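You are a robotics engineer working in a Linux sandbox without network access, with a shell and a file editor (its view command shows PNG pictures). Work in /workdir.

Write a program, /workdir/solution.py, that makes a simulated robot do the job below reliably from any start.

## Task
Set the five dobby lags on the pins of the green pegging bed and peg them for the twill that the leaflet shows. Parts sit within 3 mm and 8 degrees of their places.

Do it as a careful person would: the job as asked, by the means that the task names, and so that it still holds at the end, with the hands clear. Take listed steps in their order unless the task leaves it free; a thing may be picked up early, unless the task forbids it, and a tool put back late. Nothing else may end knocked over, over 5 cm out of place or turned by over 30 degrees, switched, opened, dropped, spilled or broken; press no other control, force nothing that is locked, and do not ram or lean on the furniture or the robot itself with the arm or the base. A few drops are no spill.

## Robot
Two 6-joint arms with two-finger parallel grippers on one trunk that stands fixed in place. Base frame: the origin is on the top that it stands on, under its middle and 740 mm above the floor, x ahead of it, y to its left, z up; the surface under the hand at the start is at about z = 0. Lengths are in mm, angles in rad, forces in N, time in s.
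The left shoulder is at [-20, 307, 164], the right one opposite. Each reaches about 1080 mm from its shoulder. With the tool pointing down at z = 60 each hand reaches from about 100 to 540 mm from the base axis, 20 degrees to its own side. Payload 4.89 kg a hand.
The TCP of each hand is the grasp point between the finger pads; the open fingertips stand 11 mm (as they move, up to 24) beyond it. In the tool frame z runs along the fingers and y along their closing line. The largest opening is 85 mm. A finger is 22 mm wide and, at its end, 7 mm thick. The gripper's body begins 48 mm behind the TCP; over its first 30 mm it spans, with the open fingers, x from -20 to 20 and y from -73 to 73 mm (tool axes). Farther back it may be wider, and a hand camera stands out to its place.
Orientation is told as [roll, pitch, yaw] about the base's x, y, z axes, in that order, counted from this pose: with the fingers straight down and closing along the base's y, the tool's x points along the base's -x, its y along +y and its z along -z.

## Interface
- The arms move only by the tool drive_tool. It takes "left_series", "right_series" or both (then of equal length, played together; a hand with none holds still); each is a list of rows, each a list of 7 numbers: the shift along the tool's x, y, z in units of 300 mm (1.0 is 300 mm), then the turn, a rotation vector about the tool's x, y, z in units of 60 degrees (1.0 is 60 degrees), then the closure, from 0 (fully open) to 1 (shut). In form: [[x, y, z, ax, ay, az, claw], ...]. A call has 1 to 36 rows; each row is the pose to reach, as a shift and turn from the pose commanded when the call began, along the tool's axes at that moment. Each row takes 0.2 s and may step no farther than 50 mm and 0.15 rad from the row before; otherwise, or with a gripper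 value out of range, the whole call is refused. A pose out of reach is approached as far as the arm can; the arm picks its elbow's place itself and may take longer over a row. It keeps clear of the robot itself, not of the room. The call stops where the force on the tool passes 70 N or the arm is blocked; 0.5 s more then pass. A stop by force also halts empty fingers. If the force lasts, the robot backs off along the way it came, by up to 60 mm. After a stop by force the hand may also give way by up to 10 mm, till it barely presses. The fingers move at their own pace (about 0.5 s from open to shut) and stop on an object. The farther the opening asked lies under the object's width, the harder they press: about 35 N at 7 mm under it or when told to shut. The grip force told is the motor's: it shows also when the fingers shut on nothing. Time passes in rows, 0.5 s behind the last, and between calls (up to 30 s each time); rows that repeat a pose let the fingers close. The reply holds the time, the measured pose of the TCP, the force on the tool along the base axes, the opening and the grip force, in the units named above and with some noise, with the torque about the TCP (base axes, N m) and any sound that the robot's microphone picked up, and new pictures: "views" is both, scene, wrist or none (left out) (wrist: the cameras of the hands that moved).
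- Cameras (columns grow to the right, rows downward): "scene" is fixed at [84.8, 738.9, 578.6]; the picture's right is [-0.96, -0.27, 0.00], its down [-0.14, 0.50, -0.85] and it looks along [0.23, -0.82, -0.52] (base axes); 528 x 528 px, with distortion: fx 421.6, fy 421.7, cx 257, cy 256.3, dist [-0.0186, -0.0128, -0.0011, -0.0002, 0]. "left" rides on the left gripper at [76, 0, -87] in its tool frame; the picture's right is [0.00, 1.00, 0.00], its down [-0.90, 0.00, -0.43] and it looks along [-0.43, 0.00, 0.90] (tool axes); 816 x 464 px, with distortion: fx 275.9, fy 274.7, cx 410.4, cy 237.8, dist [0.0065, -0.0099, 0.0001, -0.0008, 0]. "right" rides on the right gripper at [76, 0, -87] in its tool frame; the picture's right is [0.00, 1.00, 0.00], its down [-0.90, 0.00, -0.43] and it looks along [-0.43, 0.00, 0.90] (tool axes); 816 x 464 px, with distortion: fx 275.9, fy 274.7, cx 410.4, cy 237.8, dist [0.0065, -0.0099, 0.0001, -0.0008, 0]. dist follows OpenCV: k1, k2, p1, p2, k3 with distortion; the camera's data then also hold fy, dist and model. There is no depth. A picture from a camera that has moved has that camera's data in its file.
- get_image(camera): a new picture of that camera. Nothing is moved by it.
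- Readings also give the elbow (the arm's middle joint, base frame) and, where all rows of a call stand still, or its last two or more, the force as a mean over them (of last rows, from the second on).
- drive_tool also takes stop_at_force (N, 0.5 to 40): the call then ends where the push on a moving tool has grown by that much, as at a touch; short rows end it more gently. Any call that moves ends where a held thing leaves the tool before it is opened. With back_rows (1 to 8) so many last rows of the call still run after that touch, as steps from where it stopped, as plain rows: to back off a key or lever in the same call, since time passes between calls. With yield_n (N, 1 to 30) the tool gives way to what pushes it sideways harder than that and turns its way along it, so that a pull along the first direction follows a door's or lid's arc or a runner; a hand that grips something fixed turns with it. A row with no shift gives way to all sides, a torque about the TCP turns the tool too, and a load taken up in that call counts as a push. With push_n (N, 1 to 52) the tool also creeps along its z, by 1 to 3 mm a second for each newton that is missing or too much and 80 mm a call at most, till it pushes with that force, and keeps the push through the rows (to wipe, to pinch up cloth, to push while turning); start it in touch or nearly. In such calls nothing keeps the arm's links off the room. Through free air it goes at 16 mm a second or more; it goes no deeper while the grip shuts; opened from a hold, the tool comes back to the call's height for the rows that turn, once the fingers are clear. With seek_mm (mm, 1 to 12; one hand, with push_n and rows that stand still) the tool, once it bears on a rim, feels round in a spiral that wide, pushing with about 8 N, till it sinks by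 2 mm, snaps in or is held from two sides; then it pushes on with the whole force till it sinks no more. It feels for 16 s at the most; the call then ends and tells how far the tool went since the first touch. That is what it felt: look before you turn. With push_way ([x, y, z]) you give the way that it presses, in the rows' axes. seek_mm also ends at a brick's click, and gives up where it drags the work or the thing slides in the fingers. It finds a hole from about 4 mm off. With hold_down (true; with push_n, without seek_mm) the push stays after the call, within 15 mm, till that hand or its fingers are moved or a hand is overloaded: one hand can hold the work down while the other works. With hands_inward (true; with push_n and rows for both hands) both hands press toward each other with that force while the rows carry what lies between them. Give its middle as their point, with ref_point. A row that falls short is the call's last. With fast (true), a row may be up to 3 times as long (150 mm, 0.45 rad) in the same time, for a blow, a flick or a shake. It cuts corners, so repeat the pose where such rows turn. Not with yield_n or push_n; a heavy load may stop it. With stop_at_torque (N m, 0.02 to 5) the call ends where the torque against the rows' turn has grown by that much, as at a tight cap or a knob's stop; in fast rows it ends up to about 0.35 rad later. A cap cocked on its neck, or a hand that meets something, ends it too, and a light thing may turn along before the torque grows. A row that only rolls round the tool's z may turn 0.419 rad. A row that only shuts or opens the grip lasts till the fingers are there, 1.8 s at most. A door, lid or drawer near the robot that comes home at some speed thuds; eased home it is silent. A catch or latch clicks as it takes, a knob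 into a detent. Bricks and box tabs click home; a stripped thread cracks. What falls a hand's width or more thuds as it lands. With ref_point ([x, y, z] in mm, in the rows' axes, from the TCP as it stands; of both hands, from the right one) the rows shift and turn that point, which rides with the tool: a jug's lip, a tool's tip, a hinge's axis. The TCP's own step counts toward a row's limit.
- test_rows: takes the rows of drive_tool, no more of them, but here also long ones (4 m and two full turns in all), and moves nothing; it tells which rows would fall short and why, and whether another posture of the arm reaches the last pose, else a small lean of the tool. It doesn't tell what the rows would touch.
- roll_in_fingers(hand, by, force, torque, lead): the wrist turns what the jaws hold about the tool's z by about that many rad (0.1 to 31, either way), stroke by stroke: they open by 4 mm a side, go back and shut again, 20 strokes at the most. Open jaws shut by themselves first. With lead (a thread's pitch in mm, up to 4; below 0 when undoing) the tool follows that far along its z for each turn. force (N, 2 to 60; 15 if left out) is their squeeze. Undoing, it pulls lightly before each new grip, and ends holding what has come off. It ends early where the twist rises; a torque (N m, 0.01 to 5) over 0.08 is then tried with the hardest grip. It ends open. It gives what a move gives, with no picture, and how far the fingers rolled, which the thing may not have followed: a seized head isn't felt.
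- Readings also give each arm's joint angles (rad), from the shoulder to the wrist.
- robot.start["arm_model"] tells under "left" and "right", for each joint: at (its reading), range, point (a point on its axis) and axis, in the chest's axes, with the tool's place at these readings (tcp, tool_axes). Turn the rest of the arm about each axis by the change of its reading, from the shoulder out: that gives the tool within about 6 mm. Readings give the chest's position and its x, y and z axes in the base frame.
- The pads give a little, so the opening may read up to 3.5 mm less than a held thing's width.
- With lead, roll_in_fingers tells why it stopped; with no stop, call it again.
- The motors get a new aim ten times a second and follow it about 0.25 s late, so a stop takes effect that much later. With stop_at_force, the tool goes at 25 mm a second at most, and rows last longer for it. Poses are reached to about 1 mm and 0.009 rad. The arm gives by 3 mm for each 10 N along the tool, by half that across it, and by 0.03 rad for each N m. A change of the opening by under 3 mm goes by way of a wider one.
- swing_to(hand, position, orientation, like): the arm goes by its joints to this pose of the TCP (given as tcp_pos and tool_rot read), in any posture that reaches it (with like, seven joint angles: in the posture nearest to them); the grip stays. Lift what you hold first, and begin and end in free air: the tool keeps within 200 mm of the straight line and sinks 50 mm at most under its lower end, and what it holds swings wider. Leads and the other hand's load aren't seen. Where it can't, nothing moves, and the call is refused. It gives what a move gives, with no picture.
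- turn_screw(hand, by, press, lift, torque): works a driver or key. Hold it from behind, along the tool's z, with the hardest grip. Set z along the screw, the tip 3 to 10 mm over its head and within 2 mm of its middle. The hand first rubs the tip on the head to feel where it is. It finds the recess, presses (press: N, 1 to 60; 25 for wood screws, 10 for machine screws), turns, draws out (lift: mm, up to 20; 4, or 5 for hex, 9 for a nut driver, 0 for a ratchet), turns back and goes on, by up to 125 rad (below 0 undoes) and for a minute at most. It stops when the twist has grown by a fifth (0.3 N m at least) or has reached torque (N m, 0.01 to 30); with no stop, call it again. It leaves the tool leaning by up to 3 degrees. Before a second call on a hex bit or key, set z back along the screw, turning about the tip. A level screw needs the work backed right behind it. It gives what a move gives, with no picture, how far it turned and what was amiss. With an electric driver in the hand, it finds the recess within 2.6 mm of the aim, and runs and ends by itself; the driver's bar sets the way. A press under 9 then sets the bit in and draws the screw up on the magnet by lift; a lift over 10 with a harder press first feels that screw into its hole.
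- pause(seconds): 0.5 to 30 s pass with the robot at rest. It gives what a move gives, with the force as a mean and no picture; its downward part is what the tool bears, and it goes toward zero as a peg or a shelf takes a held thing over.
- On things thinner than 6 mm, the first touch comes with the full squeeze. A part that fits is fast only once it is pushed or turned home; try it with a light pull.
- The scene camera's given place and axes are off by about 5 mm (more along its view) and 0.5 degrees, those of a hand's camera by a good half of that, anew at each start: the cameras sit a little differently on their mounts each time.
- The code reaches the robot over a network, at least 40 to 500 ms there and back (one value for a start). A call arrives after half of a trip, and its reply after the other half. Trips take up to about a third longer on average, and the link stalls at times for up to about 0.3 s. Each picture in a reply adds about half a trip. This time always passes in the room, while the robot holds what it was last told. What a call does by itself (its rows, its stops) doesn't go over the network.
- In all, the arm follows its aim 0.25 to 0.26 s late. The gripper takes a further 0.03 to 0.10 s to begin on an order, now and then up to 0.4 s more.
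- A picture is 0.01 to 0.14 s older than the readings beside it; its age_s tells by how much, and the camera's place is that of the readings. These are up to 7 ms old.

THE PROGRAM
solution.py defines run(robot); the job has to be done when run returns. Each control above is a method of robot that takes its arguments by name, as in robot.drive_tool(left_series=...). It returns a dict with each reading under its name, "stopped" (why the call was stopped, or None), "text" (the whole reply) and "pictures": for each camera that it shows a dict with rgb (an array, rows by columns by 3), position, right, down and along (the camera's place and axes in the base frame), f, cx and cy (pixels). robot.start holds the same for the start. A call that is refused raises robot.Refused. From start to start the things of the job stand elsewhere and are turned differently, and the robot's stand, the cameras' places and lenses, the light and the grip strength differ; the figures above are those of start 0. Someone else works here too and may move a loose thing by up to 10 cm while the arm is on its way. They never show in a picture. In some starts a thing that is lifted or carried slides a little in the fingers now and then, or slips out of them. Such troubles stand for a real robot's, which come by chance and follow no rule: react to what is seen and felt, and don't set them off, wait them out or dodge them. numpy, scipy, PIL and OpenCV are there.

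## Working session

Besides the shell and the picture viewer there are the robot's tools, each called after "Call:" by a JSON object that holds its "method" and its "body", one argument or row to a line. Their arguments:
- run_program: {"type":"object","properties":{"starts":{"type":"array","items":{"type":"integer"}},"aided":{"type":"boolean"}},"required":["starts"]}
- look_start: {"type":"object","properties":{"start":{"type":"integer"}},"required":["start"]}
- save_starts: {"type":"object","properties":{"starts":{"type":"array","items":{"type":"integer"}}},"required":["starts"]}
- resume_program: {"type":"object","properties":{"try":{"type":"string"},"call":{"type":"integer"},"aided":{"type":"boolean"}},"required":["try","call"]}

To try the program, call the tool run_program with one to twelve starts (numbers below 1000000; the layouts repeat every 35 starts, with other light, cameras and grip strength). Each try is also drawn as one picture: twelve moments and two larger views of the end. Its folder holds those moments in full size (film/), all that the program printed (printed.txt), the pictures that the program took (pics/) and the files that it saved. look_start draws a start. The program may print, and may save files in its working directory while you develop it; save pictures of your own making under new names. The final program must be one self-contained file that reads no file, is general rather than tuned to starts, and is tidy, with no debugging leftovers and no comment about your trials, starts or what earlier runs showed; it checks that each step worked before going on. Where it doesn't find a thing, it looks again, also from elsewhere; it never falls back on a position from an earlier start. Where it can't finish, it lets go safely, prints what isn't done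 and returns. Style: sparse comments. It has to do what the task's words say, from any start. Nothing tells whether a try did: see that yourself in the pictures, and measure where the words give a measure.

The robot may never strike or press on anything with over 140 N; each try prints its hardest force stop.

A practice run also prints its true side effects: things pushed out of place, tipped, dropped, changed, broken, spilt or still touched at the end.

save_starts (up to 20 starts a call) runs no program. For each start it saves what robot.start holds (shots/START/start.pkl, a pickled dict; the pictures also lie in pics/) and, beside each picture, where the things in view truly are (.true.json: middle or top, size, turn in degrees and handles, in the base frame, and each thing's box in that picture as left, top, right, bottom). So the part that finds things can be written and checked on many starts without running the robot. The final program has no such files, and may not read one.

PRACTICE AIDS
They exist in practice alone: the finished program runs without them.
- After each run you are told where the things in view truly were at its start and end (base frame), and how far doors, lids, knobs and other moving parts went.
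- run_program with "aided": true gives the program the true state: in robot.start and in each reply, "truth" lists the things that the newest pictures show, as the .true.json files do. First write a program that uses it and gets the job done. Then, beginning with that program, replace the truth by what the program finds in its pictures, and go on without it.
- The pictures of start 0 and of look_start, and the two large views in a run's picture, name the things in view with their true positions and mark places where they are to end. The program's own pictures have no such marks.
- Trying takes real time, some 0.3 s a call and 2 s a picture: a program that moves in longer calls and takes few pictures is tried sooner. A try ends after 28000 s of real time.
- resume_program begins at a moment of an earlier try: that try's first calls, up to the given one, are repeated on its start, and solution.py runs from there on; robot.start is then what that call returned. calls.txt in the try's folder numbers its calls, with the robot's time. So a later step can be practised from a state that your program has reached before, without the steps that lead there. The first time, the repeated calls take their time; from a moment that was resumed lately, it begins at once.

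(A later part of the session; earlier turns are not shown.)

```bash
cd /workdir; cat exp/vis0.py; cat summ.py; cat mont.py; cat exp/e5.py | head -80
```

```text
import numpy as np,cv2,pickle
from scipy.spatial.transform import Rotation as Rot
class Cam:
    def __init__(s,pic,delta=np.zeros(6)):
        s.pic=pic; R=np.array([pic['right'],pic['down'],pic['along']]).T
        u,_,vt=np.linalg.svd(R); s.R0=u@vt; s.c0=np.array(pic['position'],float); s.rgb=pic['rgb']; s.set(delta)
    def set(s,d): s.R=s.R0@Rot.from_rotvec(d[3:6]).as_matrix(); s.c=s.c0+s.R0@d[:3]; s.fs=1+(d[6] if len(d)>6 else 0)
    def proj(s,P):
        X=(np.asarray(P,float)-s.c)@s.R; x=X[...,0]/X[...,2]; y=X[...,1]/X[...,2]; r=x*x+y*y
        k1,k2,p1,p2,k3=s.pic['dist']; g=1+r*(k1+r*(k2+r*k3))
        xd=x*g+2*p1*x*y+p2*(r+2*x*x); yd=y*g+p1*(r+2*y*y)+2*p2*x*y
        return np.stack([s.fs*s.pic['f']*xd+s.pic['cx'],s.fs*s.pic['fy']*yd+s.pic['cy']],-1)
    def ortho(s,x0,x1,y0,y1,z,res):
        X,Y=np.meshgrid(np.arange(x1,x0,-res),np.arange(y1,y0,-res),indexing='ij')
        uv=s.proj(np.stack([X,Y,np.full_like(X,z,dtype=float)],-1)).astype(np.float32)
        return cv2.remap(s.rgb,uv[...,0],uv[...,1],cv2.INTER_CUBIC)
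def load(run,c='left'):
    return [(l,l['pictures'][c]) for l in pickle.load(open(f'/workdir/runs/{run}/log.pkl','rb')) if c in l['pictures']]
from scipy.optimize import least_squares
def chroma(rgb,kind):
    r,g,b=rgb[...,0],rgb[...,1],rgb[...,2]; s=r+g+b+15
    if kind=='wood': return np.clip(((r-b)/s-.10)/.12,0,1)
    if kind=='brass': return np.clip(((r-b)/s-.06)/.14,0,1)
    if kind=='blue': return np.clip(((b-r)/s-.08)/.14,0,1)
    if kind=='red': return np.clip(((r-g)/s-.10)/.2,0,1)
    if kind=='green': return np.clip(((g-r)/s+.0)/.05,0,1)
def outline(cam,parts,step):
    hulls=[];out=[]
    for V in parts:
        X=(V-cam.c)@cam.R; xy=(X[:,:2]/X[:,2:]*cam.pic['f']).astype(np.float32)
        hulls.append((xy,cv2.convexHull(xy,returnPoints=False).ravel()))
    off=0
    for k,(xy,i) in enumerate(hulls):
        j=np.roll(i,-1); L=np.linalg.norm(xy[j]-xy[i],axis=1); cum=np.r_[0,np.cumsum(L)]
        s=np.arange(step/2,cum[-1],step); e=np.searchsorted(cum,s)-1; t=(s-cum[e])/L[e]
        p=xy[i[e]]*(1-t[:,None])+xy[j[e]]*t[:,None]; ok=(np.linalg.norm(p,axis=1)<1.6*cam.pic['f'])
        for m,(xy2,i2) in enumerate(hulls):
            if m!=k: ok&=np.array([cv2.pointPolygonTest(xy2[i2],(float(a),float(b)),True)<-1.5 for a,b in p])
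        out.append(np.c_[i[e]+off,j[e]+off,t][ok]); off+=len(xy)
    o=np.vstack(out); return o[:,0].astype(int),o[:,1].astype(int),o[:,2:]
def edges(cam,parts,kind,reach,step):
    i,j,t=outline(cam,parts,step); V=np.vstack(parts)
    if not len(i): return None
    P=V[i]*(1-t)+V[j]*t; uv=cam.proj(P); d=V[j]-V[i]; d/=np.linalg.norm(d,axis=1)[:,None]
    tg=cam.proj(P+.05*d)-uv; tg/=np.linalg.norm(tg,axis=1)[:,None]; n=np.c_[tg[:,1],-tg[:,0]]
    s=np.arange(-reach-4,reach+4.01,.5); Q=(uv[:,None]+s[None,:,None]*n[:,None]).astype(np.float32)
    H,W=cam.rgb.shape[:2]; ok=((Q>0)&(Q<[W-1,H-1])).all((1,2))
    prof=cv2.remap(cam.rgb.astype(np.float32),Q[...,0],Q[...,1],cv2.INTER_LINEAR)
    p=chroma(prof,kind); ker=np.r_[np.ones(6),0,-np.ones(6)]/6
    sc=np.stack([p[:,k-6:k+7]@ker for k in range(8,len(s)-8)],1); k=(sc-.1*np.abs(s[8:-8])/reach).argmax(1); best=sc[np.arange(len(k)),k]; k=k+8
    w=prof[np.arange(len(k))[:,None],k[:,None]+np.arange(-5,6)]
    a=w[:,:2].mean(1);b=w[:,-2:].mean(1)
    ax={'wood':[1,0,-1],'brass':[1,0,-1],'blue':[-1,0,1],'red':[1,-1,0],'green':[-1,1.1,0]}[kind]
    f=((w-b[:,None])@ax)/(((a-b)@ax)[:,None]+1e-6); pos=s[k]+.5*(np.clip(f,-.1,1.1).sum(1)-5.5)
    ok&=(best>.5)&((a-b)@ax>4)
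    return i[ok],j[ok],t[ok],n[ok],(uv+pos[:,None]*n)[ok]
def ring(r,z,n=32): a=np.arange(n)*2*np.pi/n; return np.c_[r*np.cos(a),r*np.sin(a),np.full(n,z)]
def box(x0,x1,y0,y1,z0,z1): return np.array([[x,y,z] for x in(x0,x1) for y in(y0,y1) for z in(z0,z1)],float)
def place(parts,p,rv): R=Rot.from_euler('xyz',rv).as_matrix(); return [V@R.T+p for V in parts]
def bundle(cams,objs,P,free,reaches=(8,4,2,2),step=4):
    for reach in reaches:
        def setc(P):
            for c in cams: c.set(np.array([P['d%d'%k] for k in range(7)]))
        setc(P); obs=[]
        for oi,(fn,kind,vs) in enumerate(objs):
            for v in vs:
                e=edges(cams[v],fn(P),kind,reach,step)
                if e is not None and len(e[0])>5: obs.append((oi,v,e))
        def res(x,split=False):
            Q=dict(P); Q.update(zip(free,x)); setc(Q); Vs=[np.vstack(fn(Q)) for fn,_,_ in objs]
            r=[((cams[v].proj(Vs[oi][i]*(1-t)+Vs[oi][j]*t)-m)*n).sum(1) for oi,v,(i,j,t,n,m) in obs]
            return r if split else np.concatenate(r)
        s=least_squares(res,[P[k] for k in free],loss='cauchy',f_scale=reach/6,x_scale='jac'); P.update(zip(free,s.x))
    r=res(s.x,True)
    for oi in range(len(objs)): print(objs[oi][1],[(v,len(q),round(float(np.median(q)),2),round(float(np.median(abs(q))),2)) for (o,v,_),q in zip(obs,r) if o==oi])
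    return P,obs
import json,pickle,numpy as np
def truth(s):
    T={}
    for c in ('scene','left','right'):
        for t in json.load(open(f'shots/{s}/pics/000_{c}.true.json'))['things']:
            T[(t['name'],tuple(t['centre']))]=t
    return list(T.values())
if __name__=='__main__':
  for s in range(35):
    T=truth(s); d=pickle.load(open(f'shots/{s}/start.pkl','rb'))
    bed=[t for t in T if 'bed' in t['name']]
    lags=[t for t in T if 'lag' in t['name']]
    pegs=[t for t in T if 'peg' in t['name'] and 'bed' not in t['name']]
    oth=[t['name'] for t in T if t not in bed+lags+pegs]
    print(s,'bed',[(b['centre'][:2],b['yaw']) for b in bed],'L',np.round(d['left_tcp_pos']),'R',np.round(d['right_tcp_pos']),'sc',np.round(d['pictures']['scene']['position']),oth, d['arm_model']['left']['point'][0])
    print('   lags',[(int(t['centre'][0]),int(t['centre'][1]),int(t['centre'][2]),int(t['yaw']),t['tilt']) for t in lags])
    print('   pegs',len(pegs),[(t['name'][0],int(t['centre'][0]),int(t['centre'][1]),int(t['centre'][2]),t['tilt']) for t in pegs])
import sys,cv2,numpy as np
def mont(files,out,cols,scale=1.0,labels=None):
    ims=[cv2.imread(f) if isinstance(f,str) else f for f in files]
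    ims=[cv2.resize(i,None,fx=scale,fy=scale,interpolation=cv2.INTER_AREA if scale<1 else cv2.INTER_CUBIC) for i in ims]
    h=max(i.shape[0] for i in ims);w=max(i.shape[1] for i in ims)
    rows=(len(ims)+cols-1)//cols
    M=np.zeros((rows*h,cols*w,3),np.uint8)
    for k,i in enumerate(ims):
        r,c=divmod(k,cols); M[r*h:r*h+i.shape[0],c*w:c*w+i.shape[1]]=i
        if labels: cv2.putText(M,str(labels[k]),(c*w+3,r*h+15),0,0.5,(0,255,255),1)
    cv2.imwrite(out,M)
if __name__=='__main__':
    mont(sys.argv[4:],sys.argv[1],int(sys.argv[2]),float(sys.argv[3]),[f.split('/')[-1][:12] if 'shots' not in f else f.split('/')[1] for f in sys.argv[4:]])
import re
def run(robot):
    b=Bot(robot); V=dict(views='wrist',hold=1)
    b.move('right',[0,0,0],[450,-450,300])
    for p in ([360,-400,130],[300,-380,130],[420,-380,130]): b.move('right',[0,0,0],p,**V)
    b.move('right',[0,0,1.57],[340,-360,130],**V)
    b.move('right',[0,0,0],[420,-330,330]);
    b.move('left',[0,-.9,0],[430,-90,260],**V); b.move('left',[0,-.7,0],[470,-100,200],**V)
    b.move('left',[0,0,0],[400,0,300]); b.move('left',[0,.7,0],[280,0,200],**V); b.move('left',[0,.5,.5],[250,130,200],**V)
    b.move('left',[0,0,0],[420,100,330]); 
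    for yaw in (0,1.57):
        b.move('right',[0,0,yaw],[420,-230,330]); b.move('left',[0,-1.1,-1.57],[420,-10,330],**V)
    b.move('left',[0,0,0],[420,100,330]); b.move('left',[0,0,.3],[480,420,400]); b.move('right',[0,0,0],[400,-250,200])
    rng=np.random.default_rng(0); out=[]
    def probe(h,R,p):
        Rc,pc=b.pose(h); d=Rc.T@(p-pc); w=Rot.from_matrix(Rc.T@R).as_rotvec()
        rows=[[*(d*k/300),*(w*min(1,3*k)/(np.pi/3)),0] for k in np.arange(1,37)/36]
        t=robot.test_rows(**{h+'_series':[[float(x) for x in r] for r in rows]})['text']
        out.append((h,Rc,pc,R,p,t,{k:b.last[k+'_joint angles'] for k in('left','right')}))
    for k in range(500):
        lean=rng.uniform(0,.9)*(rng.random()<.6); a=rng.uniform(0,6.3)
        R=Rot.from_rotvec([lean*np.cos(a),lean*np.sin(a),0]).as_matrix()@rpy2R([0,0,rng.uniform(-2.5,2.5)])
        c=[[60,-420],[0,0],[60,420],[480,420]][[0,0,1,1,2,3][k%6]]
        probe('right',R,np.array([*(c+rng.normal(0,50,2)),rng.uniform(20,150) if k%6<5 else rng.uniform(100,400)]))
    print(out[0][5]); print(out[2][5])
    pickle.dump(out,open('probe.pkl','wb')); b.save()
```

View /workdir/start0/pics/000_scene.png

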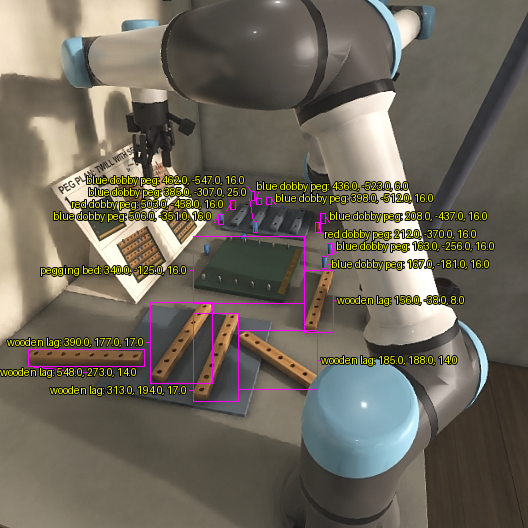

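```bash
cd /workdir; python3 summ.py | cut -c1-420
```

```text
0 bed [([340.0, -125.0], -90.0)] L [553. -93. 256.] R [ 138. -657.  299.] sc [ 85. 739. 579.] [] [60.0, 420.0, 0.0]
   lags [(156, -38, 8, 88, 0), (313, 194, 17, -86, 0), (390, 177, 17, 88, 0), (185, 188, 14, 154, 4), (548, 273, 14, -169, 3)]
   pegs 10 [('b', 163, -256, 16, 0), ('b', 436, -523, 6, 90), ('b', 208, -437, 16, 0), ('b', 506, -351, 16, 0), ('r', 212, -370, 16, 0), ('b', 167, -181, 16, 0), ('b', 385, -307, 25, 0), ('b', 462, -547, 16, 0), ('b', 398, -512, 16, 0), ('r', 503, -458, 16, 0)]
1 bed [([237.0, -134.0], -180.0)] L [475. -10. 283.] R [ 163. -676.  243.] sc [-94. -12. 839.] [] [60.0, 420.0, 0.0]
   lags [(180, 216, 13, 52, 5), (305, 228, 17, -101, 0), (347, 155, 17, -100, 0), (400, 145, 17, -100, 0), (481, 169, 17, -90, 0)]
   pegs 10 [('b', 494, -195, 16, 0), ('b', 234, -412, 16, 0), ('b', 171, -381, 16, 0), ('r', 368, -509, 16, 0), ('b', 363, -343, 15, 90), ('b', 302, -485, 25, 0), ('b', 408, -288, 16, 0), ('r', 564, -363, 16, 0), ('b', 451, -257, 16, 0), ('b', 310, -515, 16, 0)]
2 bed [([353.0, -74.0], -176.0)] L [561. -17. 311.] R [ 154. -659.  275.] sc [-245.  946.  648.] [] [60.0, 420.0, 0.0]
   lags [(287, 207, 17, -90, 0), (341, 207, 17, -90, 0), (395, 207, 17, -90, 0), (519, 237, 14, -130, 4)]
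   pegs 11 [('b', 160, -329, 16, 0), ('b', 193, -490, 16, 0), ('b', 390, -526, 16, 0), ('b', 517, -77, 16, 0), ('r', 223, -528, 16, 0), ('b', 193, -423, 6, 90), ('b', 564, -377, 16, 0), ('b', 436, -357, 25, 0), ('b', 505, -327, 16, 0), ('r', 202, -310, 16, 0), ('b', 169, -275, 16, 0)]
3 bed [([254.0, -84.0], -1.0)] L [548. 122. 269.] R [ 574. -512.  333.] sc [  34.  104. 1103.] [] [60.0, 420.0, 0.0]
   lags [(163, 172, 8, -97, 0), (265, 208, 17, -93, 0), (370, 203, 17, -93, 0), (424, 200, 17, -93, 0), (480, 253, 17, 84, 0)]
   pegs 10 [('b', 323, -434, 25, 0), ('b', 387, -268, 16, 0), ('b', 358, -224, 16, 0), ('r', 309, -272, 16, 0), ('b', 223, -436, 16, 0), ('b', 505, -163, 16, 0), ('b', 485, -214, 16, 0), ('b', 438, -377, 15, 90), ('r', 492, -56, 16, 0), ('b', 410, -226, 16, 0)]
4 bed [([207.0, -124.0], 10.0)] L [474. -28. 286.] R [ 489. -579.  248.] sc [ -76.   78. 1102.] [] [60.0, 420.0, 0.0]
   lags [(175, 232, 14, 140, 4), (306, 203, 17, -83, 0), (359, 209, 17, -83, 0), (445, -9, 13, 88, 2), (504, 265, 15, 79, 9)]
   pegs 10 [('b', 383, -264, 16, 0), ('b', 480, -261, 16, 0), ('b', 520, -448, 16, 0), ('r', 480, -363, 25, 0), ('b', 552, -364, 16, 0), ('b', 303, -359, 25, 0), ('b', 520, -506, 16, 0), ('b', 490, -224, 16, 0), ('r', 326, -494, 25, 0), ('b', 304, -307, 25, 0)]
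5 bed [([168.0, -152.0], -90.0)] L [561.   7. 326.] R [ 155. -659.  348.] sc [-96.  -9. 841.] [] [60.0, 420.0, 0.0]
   lags [(175, 197, 13, 38, 3), (181, 27, 8, 178, 0), (375, 198, 17, -91, 0), (319, 241, 17, -98, 0), (671, 230, 8, -76, 0)]
   pegs 10 [('b', 372, -428, 15, 90), ('b', 353, -541, 16, 0), ('b', 236, -498, 16, 0), ('r', 424, -425, 15, 90), ('b', 501, -345, 16, 0), ('b', 554, -437, 16, 0), ('b', 492, -542, 16, 0), ('b', 290, -514, 16, 0), ('r', 486, -84, 16, 0), ('b', 545, -389, 16, 0)]
6 bed [([326.0, -34.0], -94.0)] L [475.   8. 286.] R [ 595. -460.  334.] sc [  18.  264. 1106.] [] [60.0, 420.0, 0.0]
   lags [(289, 279, 17, -92, 0), (343, 277, 17, -92, 0), (397, 275, 17, -92, 0), (451, 273, 17, -92, 0)]
   pegs 11 [('b', 246, -438, 16, 0), ('b', 164, -291, 16, 0), ('b', 225, -215, 16, 0), ('b', 409, -449, 16, 0), ('r', 266, -418, 6, 90), ('b', 216, -394, 16, 0), ('b', 325, -427, 6, 90), ('b', 494, -226, 16, 0), ('b', 232, -184, 16, 0), ('r', 479, -142, 16, 0), ('b', 301, -230, 15, 90)]
7 bed [([375.0, 154.0], -91.0)] L [596. 528. 260.] R [ 545. -134.  314.] sc [  51. -126. 1149.] [] [60.0, 420.0, 0.0]
   lags [(181, 436, 8, -74, 0), (277, 442, 17, 89, 0), (343, 446, 17, -78, 0), (406, 464, 17, -66, 0), (648, 507, 8, 86, 0)]
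   pegs 10 [('b', 187, -204, 16, 0), ('b', 405, -300, 16, 0), ('b', 431, -21, 16, 0), ('b', 213, 145, 16, 0), ('r', 280, -292, 16, 0), ('b', 198, -112, 16, 0), ('b', 186, 6, 16, 0), ('b', 421, -270, 16, 0), ('b', 205, -44, 16, 0), ('r', 545, -242, 16, 0)]
8 bed [([345.0, 124.0], -87.0)] L [377. 846. 310.] R [ 542. -147.  347.] sc [ -64. -272.  998.] [] [60.0, 420.0, 0.0]
   lags [(308, 464, 17, 92, 0), (173, 405, 8, 90, 0), (374, 459, 17, -87, 0), (428, 462, 17, -87, 0), (511, 538, 16, -70, 11)]
   pegs 10 [('b', 380, -243, 25, 0), ('b', 458, -38, 16, 0), ('b', 533, -162, 6, 90), ('b', 497, 70, 16, 0), ('r', 446, -297, 16, 0), ('b', 186, -32, 16, 0), ('b', 353, -67, 25, 0), ('b', 290, -56, 16, 0), ('b', 191, 113, 16, 0), ('r', 416, -249, 16, 0)]
9 bed [([384.0, -43.0], -175.0)] L [560.  31. 264.] R [ 478. -293.  336.] sc [-50. 813. 449.] [] [60.0, 420.0, 0.0]
   lags [(192, 270, 14, 55, 5), (311, 291, 17, -94, 0), (365, 287, 17, -94, 0), (419, 283, 17, -94, 0), (473, 278, 17, -94, 0)]
   pegs 10 [('b', 220, -217, 6, 90), ('b', 297, -216, 25, 0), ('b', 264, -187, 16, 0), ('b', 281, -427, 16, 0), ('b', 196, -214, 16, 0), ('b', 456, -197, 16, 0), ('b', 556, -315, 16, 0), ('r', 304, -335, 15, 90), ('b', 216, -272, 16, 0), ('b', 253, -275, 25, 0)]
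10 bed [([363.0, -22.0], -155.0)] L [627.  88. 301.] R [ 488. -417.  263.] sc [ 120. -201. 1056.] [] [60.0, 420.0, 0.0]
   lags [(219, 262, 13, -84, 27), (132, 207, 8, -82, 0), (361, 300, 17, -84, 0), (415, 306, 17, -84, 0), (469, 312, 17, -84, 0)]
   pegs 10 [('b', 513, -288, 16, 0), ('b', 501, -416, 16, 0), ('b', 309, -348, 25, 0), ('b', 526, -330, 16, 0), ('r', 170, -325, 16, 0), ('b', 195, -288, 16, 0), ('b', 361, -322, 25, 0), ('b', 181, -152, 16, 0), ('b', 449, -435, 16, 0), ('r', 342, -415, 16, 0)]
11 bed [([339.0, -18.0], -177.0)] L [533. 176. 301.] R [ 568. -376.  294.] sc [ -25.  132. 1094.] [] [60.0, 420.0, 0.0]
   lags [(220, 257, 13, -90, 30), (86, 218, 8, 120, 0), (365, 280, 17, -90, 0), (419, 280, 17, -90, 0), (525, 381, 8, 107, 0)]
   pegs 10 [('b', 511, -217, 16, 0), ('b', 497, -354, 16, 0), ('b', 523, -396, 16, 0), ('b', 169, -137, 16, 0), ('r', 220, -158, 16, 0), ('b', 230, -369, 16, 0), ('b', 510, -85, 16, 0), ('b', 167, -180, 16, 0), ('b', 294, -388, 25, 0), ('r', 226, -195, 16, 0)]
12 bed [([377.0, -11.0], 5.0)] L [554.  86. 324.] R [ 558. -478.  344.] sc [-302.  637. 1277.] [] [60.0, 420.0, 0.0]
   lags [(214, 351, 15, -136, 5), (111, -46, 8, -105, 0), (344, 376, 17, -103, 0), (412, 288, 17, -96, 0), (494, 347, 17, 70, 0)]
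   pegs 10 [('b', 362, -355, 15, 90), ('b', 359, -305, 25, 0), ('b', 275, -400, 11, 110), ('b', 275, -207, 25, 0), ('r', 528, -395, 16, 0), ('b', 217, -210, 16, 0), ('b', 215, -258, 16, 0), ('b', 513, -330, 16, 0), ('b', 215, -136, 16, 0), ('r', 329, -433, 16, 0)]
13 bed [([295.0, 40.0], -90.0)] L [550. 110. 257.] R [ 502. -336.  257.] sc [  12.   86. 1111.] [] [60.0, 420.0, 0.0]
   lags [(74, 168, 8, 89, 0), (272, 334, 17, -90, 0), (326, 333, 17, -90, 0), (445, 78, 8, 86, 0), (508, 365, 13, -62, 5)]
   pegs 10 [('b', 163, -73, 16, 0), ('b', 257, -285, 25, 0), ('b', 119, -48, 16, 0), ('b', 370, -310, 25, 0), ('r', 494, -212, 16, 0), ('b', 357, -161, 25, 0), ('b', 325, -157, 25, 0), ('b', 145, 97, 16, 0), ('b', 236, -127, 16, 0), ('r', 376, -371, 16, 0)]
14 bed [([233.0, -11.0], 77.0)] L [560.  34. 280.] R [ 422. -429.  252.] sc [ -69. -170. 1105.] [] [60.0, 420.0, 0.0]
   lags [(169, 272, 13, -126, 4), (304, 276, 17, -90, 0), (358, 275, 17, -90, 0), (412, 275, 17, -90, 0), (605, 340, 8, 102, 0)]
   pegs 10 [('b', 477, -446, 16, 0), ('b', 494, -256, 16, 0), ('b', 307, -261, 15, 90), ('b', 471, -413, 16, 0), ('r', 348, -191, 16, 0), ('b', 536, -301, 16, 0), ('b', 318, -473, 6, 90), ('b', 225, -367, 16, 0), ('r', 408, -195, 16, 0), ('b', 269, -179, 16, 0)]
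15 bed [([247.0, -10.0], 90.0)] L [557.  64. 288.] R [ 520. -466.  260.] sc [ -85. 1113.  841.] [] [60.0, 420.0, 0.0]
   lags [(254, 377, 17, -72, 0), (211, 219, 15, -168, 4), (381, 280, 17, -90, 0), (435, 280, 17, -90, 0), (498, 246, 17, 94, 0)]
   pegs 10 [('b', 503, -72, 16, 0), ('b', 489, -299, 16, 0), ('b', 387, -177, 16, 0), ('b', 454, 56, 16, 0), ('r', 478, -38, 16, 0), ('b', 410, -392, 25, 0), ('b', 270, -179, 6, 90), ('b', 229, -287, 16, 0), ('r', 343, -380, 25, 0), ('b', 549, -328, 16, 0)]
16 bed [([226.0, -67.0], -142.0)] L [474.  11. 274.] R [ 492. -449.  343.] sc [  89.  -40. 1116.] [] [60.0, 420.0, 0.0]
   lags [(177, 208, 14, -47, 4), (311, 230, 17, -90, 0), (365, 230, 17, -90, 0), (419, 230, 17, -90, 0), (473, 230, 17, -90, 0)]
   pegs 10 [('b', 246, -423, 25, 0), ('b', 288, -454, 16, 0), ('b', 511, -354, 16, 0), ('b', 190, -392, 16, 0), ('r', 550, -307, 16, 0), ('b', 515, -465, 16, 0), ('b', 417, -269, 25, 0), ('b', 490, 9, 16, 0), ('b', 333, -265, 25, 0), ('r', 562, -357, 16, 0)]
17 bed [([306.0, 10.0], -93.0)] L [561.   7. 305.] R [ 591. -552.  289.] sc [ -45.  -18. 1102.] [] [60.0, 420.0, 0.0]
   lags [(198, 285, 17, -90, 0), (252, 285, 17, -90, 0), (306, 285, 17, -90, 0), (360, 285, 17, -90, 0), (501, 299, 14, 167, 3)]
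   pegs 10 [('b', 468, -421, 16, 0), ('b', 192, -223, 25, 0), ('b', 467, -371, 16, 0), ('b', 248, -251, 25, 0), ('r', 293, -139, 6, 90), ('b', 449, -146, 16, 0), ('b', 378, -412, 16, 0), ('b', 199, -172, 16, 0), ('r', 159, -97, 16, 0), ('b', 251, -361, 15, 90)]
18 bed [([374.0, -98.0], -96.0)] L [473. -43. 274.] R [ 167. -680.  336.] sc [-97.  -6. 839.] [] [60.0, 420.0, 0.0]
   lags [(124, -40, 8, -81, 0), (212, 220, 16, 9, 4), (366, 182, 17, -89, 0), (420, 182, 17, -89, 0), (480, 273, 17, -92, 0)]
   pegs 10 [('b', 520, -335, 6, 90), ('b', 496, -517, 16, 0), ('b', 197, -90, 16, 0), ('r', 202, -442, 16, 0), ('b', 376, -300, 11, 112), ('b', 477, -453, 25, 0), ('b', 514, -363, 16, 0), ('b', 246, -403, 25, 0), ('r', 456, -275, 16, 0), ('p', 624, -108, 133, 0)]
19 bed [([312.0, -84.0], 0.0)] L [475.   9. 267.] R [ 142. -650.  318.] sc [-33. 728. 535.] [] [60.0, 420.0, 0.0]
   lags [(251, 175, 17, -88, 0), (103, 202, 8, 96, 0), (358, 180, 17, -88, 0), (417, 251, 17, 91, 0), (479, 119, 17, -94, 0)]
   pegs 10 [('b', 372, -455, 15, 90), ('b', 183, -305, 16, 0), ('b', 426, -407, 15, 90), ('b', 462, -479, 11, 112), ('r', 257, -505, 16, 0), ('b', 536, -371, 16, 0), ('b', 425, -526, 16, 0), ('b', 372, -545, 16, 0), ('b', 497, -385, 16, 0), ('b', 369, -376, 25, 0)]
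20 bed [([336.0, -25.0], 84.0)] L [549. 114. 309.] R [ 577. -402.  342.] sc [ 120.  -25. 1094.] [] [60.0, 420.0, 0.0]
   lags [(168, 269, 14, -155, 3), (194, 168, 15, -169, 4), (363, 288, 17, -88, 0), (417, 290, 17, -88, 0), (471, 292, 17, -88, 0)]
   pegs 10 [('b', 531, -417, 16, 0), ('b', 540, -300, 16, 0), ('b', 507, -254, 16, 0), ('b', 366, -404, 16, 0), ('r', 173, -334, 16, 0), ('b', 555, -336, 16, 0), ('b', 392, -303, 27, 0), ('b', 507, -49, 16, 0), ('b', 226, -396, 16, 0), ('r', 256, -443, 16, 0)]
21 bed [([334.0, -11.0], -91.0)] L [561. -16. 335.] R [ 488. -397.  344.] sc [  15. -208. 1035.] [] [60.0, 420.0, 0.0]
   lags [(238, 301, 16, 68, 9), (327, 289, 17, -89, 0), (381, 290, 17, -89, 0), (437, 330, 17, -86, 0), (489, 292, 17, -89, 0)]
   pegs 10 [('b', 535, -371, 16, 0), ('b', 415, -170, 16, 0), ('b', 483, -389, 25, 0), ('r', 207, -370, 16, 0), ('b', 192, -119, 16, 0), ('b', 416, -443, 16, 0), ('b', 477, -28, 16, 0), ('b', 336, -179, 16, 0), ('r', 264, -409, 16, 0), ('b', 198, -321, 16, 0)]
22 bed [([344.0, 12.0], -92.0)] L [580. 179. 304.] R [ 628. -326.  264.] sc [-88.  -1. 848.] [] [60.0, 420.0, 0.0]
   lags [(250, 306, 17, -91, 0), (164, 161, 8, -95, 0), (335, 332, 17, -108, 0), (412, 303, 17, -91, 0), (466, 302, 17, -91, 0)]
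   pegs 10 [('b', 162, -201, 16, 0), ('b', 233, -327, 25, 0), ('b', 555, -215, 16, 0), ('b', 178, -245, 16, 0), ('r', 507, -132, 16, 0), ('b', 205, -144, 16, 0), ('b', 520, -243, 16, 0), ('b', 342, -265, 25, 0), ('b', 508, -345, 16, 0), ('r', 336, -140, 16, 0)]
23 bed [([288.0, -58.0], -89.0)] L [610.  66. 267.] R [ 519. -578.  264.] sc [  36.   47. 1130.] [] [60.0, 420.0, 0.0]
   lags [(92, 211, 14, -25, 3), (243, 240, 17, -97, 0), (296, 233, 17, -97, 0), (350, 226, 17, -97, 0), (404, 219, 17, -97, 0)]
   pegs 10 [('b', 421, -437, 25, 0), ('b', 309, -226, 16, 0), ('b', 152, -132, 16, 0), ('b', 258, -207, 16, 0), ('r', 400, -495, 16, 0), ('b', 371, -299, 25, 0), ('b', 405, -274, 25, 0), ('b', 456, -197, 16, 0), ('r', 302, -452, 25, 0), ('b', 496, -418, 16, 0)]
24 bed [([296.0, -2.0], 160.0)] L [652.  53. 247.] R [ 467. -466.  291.] sc [-94.   1. 842.] [] [60.0, 420.0, 0.0]
   lags [(185, 264, 8, 107, 0), (309, 336, 17, -89, 0), (372, 298, 17, -88, 0), (426, 300, 17, -88, 0), (602, 395, 8, 82, 0)]
   pegs 10 [('b', 353, -196, 16, 0), ('b', 508, -201, 16, 0), ('b', 513, -232, 16, 0), ('b', 516, -308, 16, 0), ('b', 359, -378, 25, 0), ('b', 471, -177, 16, 0), ('b', 525, -399, 16, 0), ('b', 444, -436, 16, 0), ('p', 644, -13, 133, 0), ('p', 365, -300, 12, 0)]
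25 bed [([245.0, 90.0], -90.0)] L [592. 457. 314.] R [ 547. -126.  307.] sc [ -43.   -4. 1119.] [] [60.0, 420.0, 0.0]
   lags [(31, 210, 8, -79, 0), (401, 445, 17, 89, 0), (303, 395, 17, -99, 0), (209, 375, 17, -88, 0)]
   pegs 11 [('b', 73, -191, 16, 0), ('b', 153, -304, 25, 0), ('b', 96, -38, 16, 0), ('r', 343, -56, 16, 0), ('b', 131, -136, 25, 0), ('b', 171, -117, 16, 0), ('b', 75, -216, 16, 180), ('b', 250, -138, 25, 0), ('r', 422, -238, 16, 0), ('b', 365, -218, 25, 0), ('b', 212, -324, 16, 0)]
26 bed [([367.0, 89.0], -86.0)] L [544. 135. 248.] R [ 645. -398.  281.] sc [  62.   20. 1168.] [] [60.0, 420.0, 0.0]
   lags [(273, 377, 17, -93, 0), (327, 374, 17, -93, 0), (381, 371, 17, -93, 0), (198, 374, 8, -91, 0), (547, 409, 15, -173, 4)]
   pegs 10 [('b', 177, -95, 16, 0), ('b', 237, -338, 16, 0), ('b', 368, -337, 16, 0), ('b', 298, -251, 25, 0), ('r', 235, -177, 7, 90), ('b', 251, -261, 16, 0), ('b', 454, -128, 25, 0), ('b', 438, -241, 16, 90), ('b', 338, -109, 25, 0), ('r', 505, -295, 16, 0)]
27 bed [([318.0, 49.0], 0.0)] L [537. 162. 250.] R [ 489. -356.  337.] sc [ 23. 893. 538.] [] [60.0, 420.0, 0.0]
   lags [(261, 330, 17, -90, 0), (315, 330, 17, -90, 0), (365, 364, 17, 95, 0), (585, 374, 8, 76, 0)]
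   pegs 11 [('b', 223, -366, 16, 0), ('b', 456, -266, 16, 0), ('b', 335, -139, 25, 0), ('b', 409, -274, 25, 0), ('r', 503, -275, 16, 0), ('b', 149, -322, 16, 0), ('b', 415, -406, 6, 90), ('b', 389, -105, 16, 0), ('b', 365, -321, 25, 0), ('r', 240, -164, 25, 0), ('b', 170, -290, 16, 0)]
28 bed [([345.0, -98.0], -90.0)] L [561.  11. 251.] R [ 471. -408.  312.] sc [  18.   18. 1088.] [] [60.0, 420.0, 0.0]
   lags [(150, 210, 13, 42, 4), (289, 230, 17, -97, 0), (197, 70, 17, 5, 5), (366, 215, 17, -88, 0), (598, 264, 8, 74, 0)]
   pegs 10 [('b', 371, -508, 16, 0), ('b', 212, -247, 16, 0), ('b', 489, -100, 16, 0), ('b', 193, -193, 16, 0), ('r', 312, -408, 25, 0), ('b', 232, -471, 16, 0), ('b', 515, -328, 16, 0), ('b', 213, -293, 16, 0), ('b', 198, -463, 16, 0), ('r', 466, -516, 16, 0)]
29 bed [([396.0, -110.0], 179.0)] L [473. -37. 301.] R [ 390. -471.  297.] sc [  75.  -24. 1110.] [] [60.0, 420.0, 0.0]
   lags [(122, 157, 8, -92, 0), (288, 234, 17, -92, 0), (361, 130, 17, 90, 0), (401, 179, 17, -87, 0), (531, 228, 14, -164, 3)]
   pegs 10 [('b', 178, -212, 16, 0), ('b', 229, -293, 16, 0), ('b', 211, -120, 16, 0), ('r', 543, -401, 16, 0), ('b', 367, -429, 25, 0), ('b', 437, -339, 25, 0), ('b', 320, -531, 16, 0), ('b', 530, -460, 16, 0), ('r', 493, -531, 16, 0), ('b', 215, -369, 16, 0)]
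30 bed [([245.0, -10.0], -90.0)] L [560. -28. 302.] R [ 484. -589.  254.] sc [-102.   -0.  836.] [] [60.0, 420.0, 0.0]
   lags [(160, 287, 17, -87, 0), (214, 290, 17, -87, 0), (267, 293, 17, -87, 0), (342, 261, 17, 108, 0), (47, 232, 8, -91, 0)]
   pegs 8 [('b', 292, -185, 16, 0), ('b', 411, -389, 16, 0), ('b', 384, -112, 16, 0), ('b', 403, -163, 16, 0), ('b', 345, -451, 16, 0), ('b', 472, -245, 16, 0), ('p', 533, -8, 133, 0), ('p', 265, -300, 12, 0)]
31 bed [([379.0, 3.0], -103.0)] L [557.  65. 338.] R [ 503. -400.  260.] sc [  65. -142. 1108.] [] [60.0, 420.0, 0.0]
   lags [(151, 279, 13, -144, 3), (301, 303, 17, -90, 0), (355, 304, 17, -90, 0), (409, 304, 17, -90, 0), (463, 305, 17, -90, 0)]
   pegs 10 [('b', 368, -370, 25, 0), ('b', 566, -307, 16, 0), ('b', 170, -82, 16, 0), ('b', 174, -204, 16, 0), ('r', 186, -325, 16, 0), ('b', 490, -174, 16, 0), ('b', 324, -435, 16, 0), ('b', 529, -320, 16, 0), ('b', 398, -182, 16, 0), ('r', 565, -261, 16, 0)]
32 bed [([295.0, 40.0], -90.0)] L [528. 189. 338.] R [ 608. -261.  264.] sc [ -86.   -2. 1074.] [] [60.0, 420.0, 0.0]
   lags [(230, 342, 17, -87, 0), (19, 189, 8, 125, 0), (329, 343, 17, -88, 0), (383, 345, 17, -88, 0), (491, 402, 14, 64, 6)]
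   pegs 10 [('b', 511, -234, 16, 0), ('b', 438, -140, 16, 0), ('b', 198, -316, 25, 0), ('r', 507, -293, 16, 0), ('b', 162, -38, 16, 0), ('b', 137, -221, 16, 0), ('b', 456, -173, 16, 0), ('b', 311, -297, 25, 0), ('r', 473, -335, 16, 0), ('b', 196, -196, 25, 0)]
33 bed [([359.0, -94.0], -91.0)] L [637.  54. 280.] R [ 472. -422.  269.] sc [-97.  -7. 840.] [] [60.0, 420.0, 0.0]
   lags [(181, 220, 14, 139, 4), (142, -68, 8, -89, 0), (358, 184, 17, -89, 0), (615, 274, 8, 96, 0), (466, 185, 17, -89, 0)]
   pegs 10 [('b', 506, -230, 16, 0), ('b', 545, -404, 16, 0), ('b', 402, -290, 16, 0), ('r', 370, -276, 16, 0), ('b', 499, -402, 16, 0), ('b', 498, -334, 16, 0), ('b', 337, -307, 25, 0), ('b', 529, -514, 16, 0), ('b', 387, -517, 6, 90), ('p', 637, -139, 133, 0)]
34 bed [([298.0, 170.0], -1.0)] L [599. 492. 313.] R [558. -63. 332.] sc [-155. 1113.  953.] [] [60.0, 420.0, 0.0]
   lags [(215, 478, 15, 99, 11), (306, 443, 17, -93, 0), (360, 439, 17, -93, 0), (413, 436, 17, -93, 0), (461, 483, 17, -94, 0)]
   pegs 10 [('b', 497, 179, 16, 0), ('b', 365, -44, 25, 0), ('b', 483, -4, 16, 0), ('r', 490, -260, 16, 0), ('b', 333, 35, 16, 0), ('b', 212, -197, 16, 0), ('b', 480, -190, 16, 0), ('b', 492, -44, 16, 0), ('b', 225, -276, 16, 0), ('b', 330, -71, 25, 0)]
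```

```bash
cd /workdir; ls runs/005_start0/pics | head -50 | tr '\n' ' '; python3 mont.py tmp/m.png 2 1.0 $(ls runs/005_start0/pics/*left.png | sed -n '1p;3p;6p;9p;13p;17p'); python3 mont.py tmp/m1.png 2 1.0 $(ls runs/008_start0/pics/*.png | sed -n '4p;5p;7p;8p;9p;10p')
```

```text
000_left.json 000_left.png 000_right.json 000_right.png 000_scene.json 000_scene.png 001_right.json 001_right.png 002_left.json 002_left.png 003_left.json 003_left.png 005_left.json 005_left.png 006_left.json 006_left.png 007_left.json 007_left.png 009_left.json 009_left.png 010_left.json 010_left.png 011_left.json 011_left.png 013_left.json 013_left.png 014_left.json 014_left.png 017_left.json 017_left.png 018_left.json 018_left.png 019_left.json 019_left.png 022_left.json 022_left.png 023_left.json 023_left.png 025_left.json 025_left.png 026_left.json 026_left.png 028_left.json 028_left.png 029_left.json 029_left.png 
```

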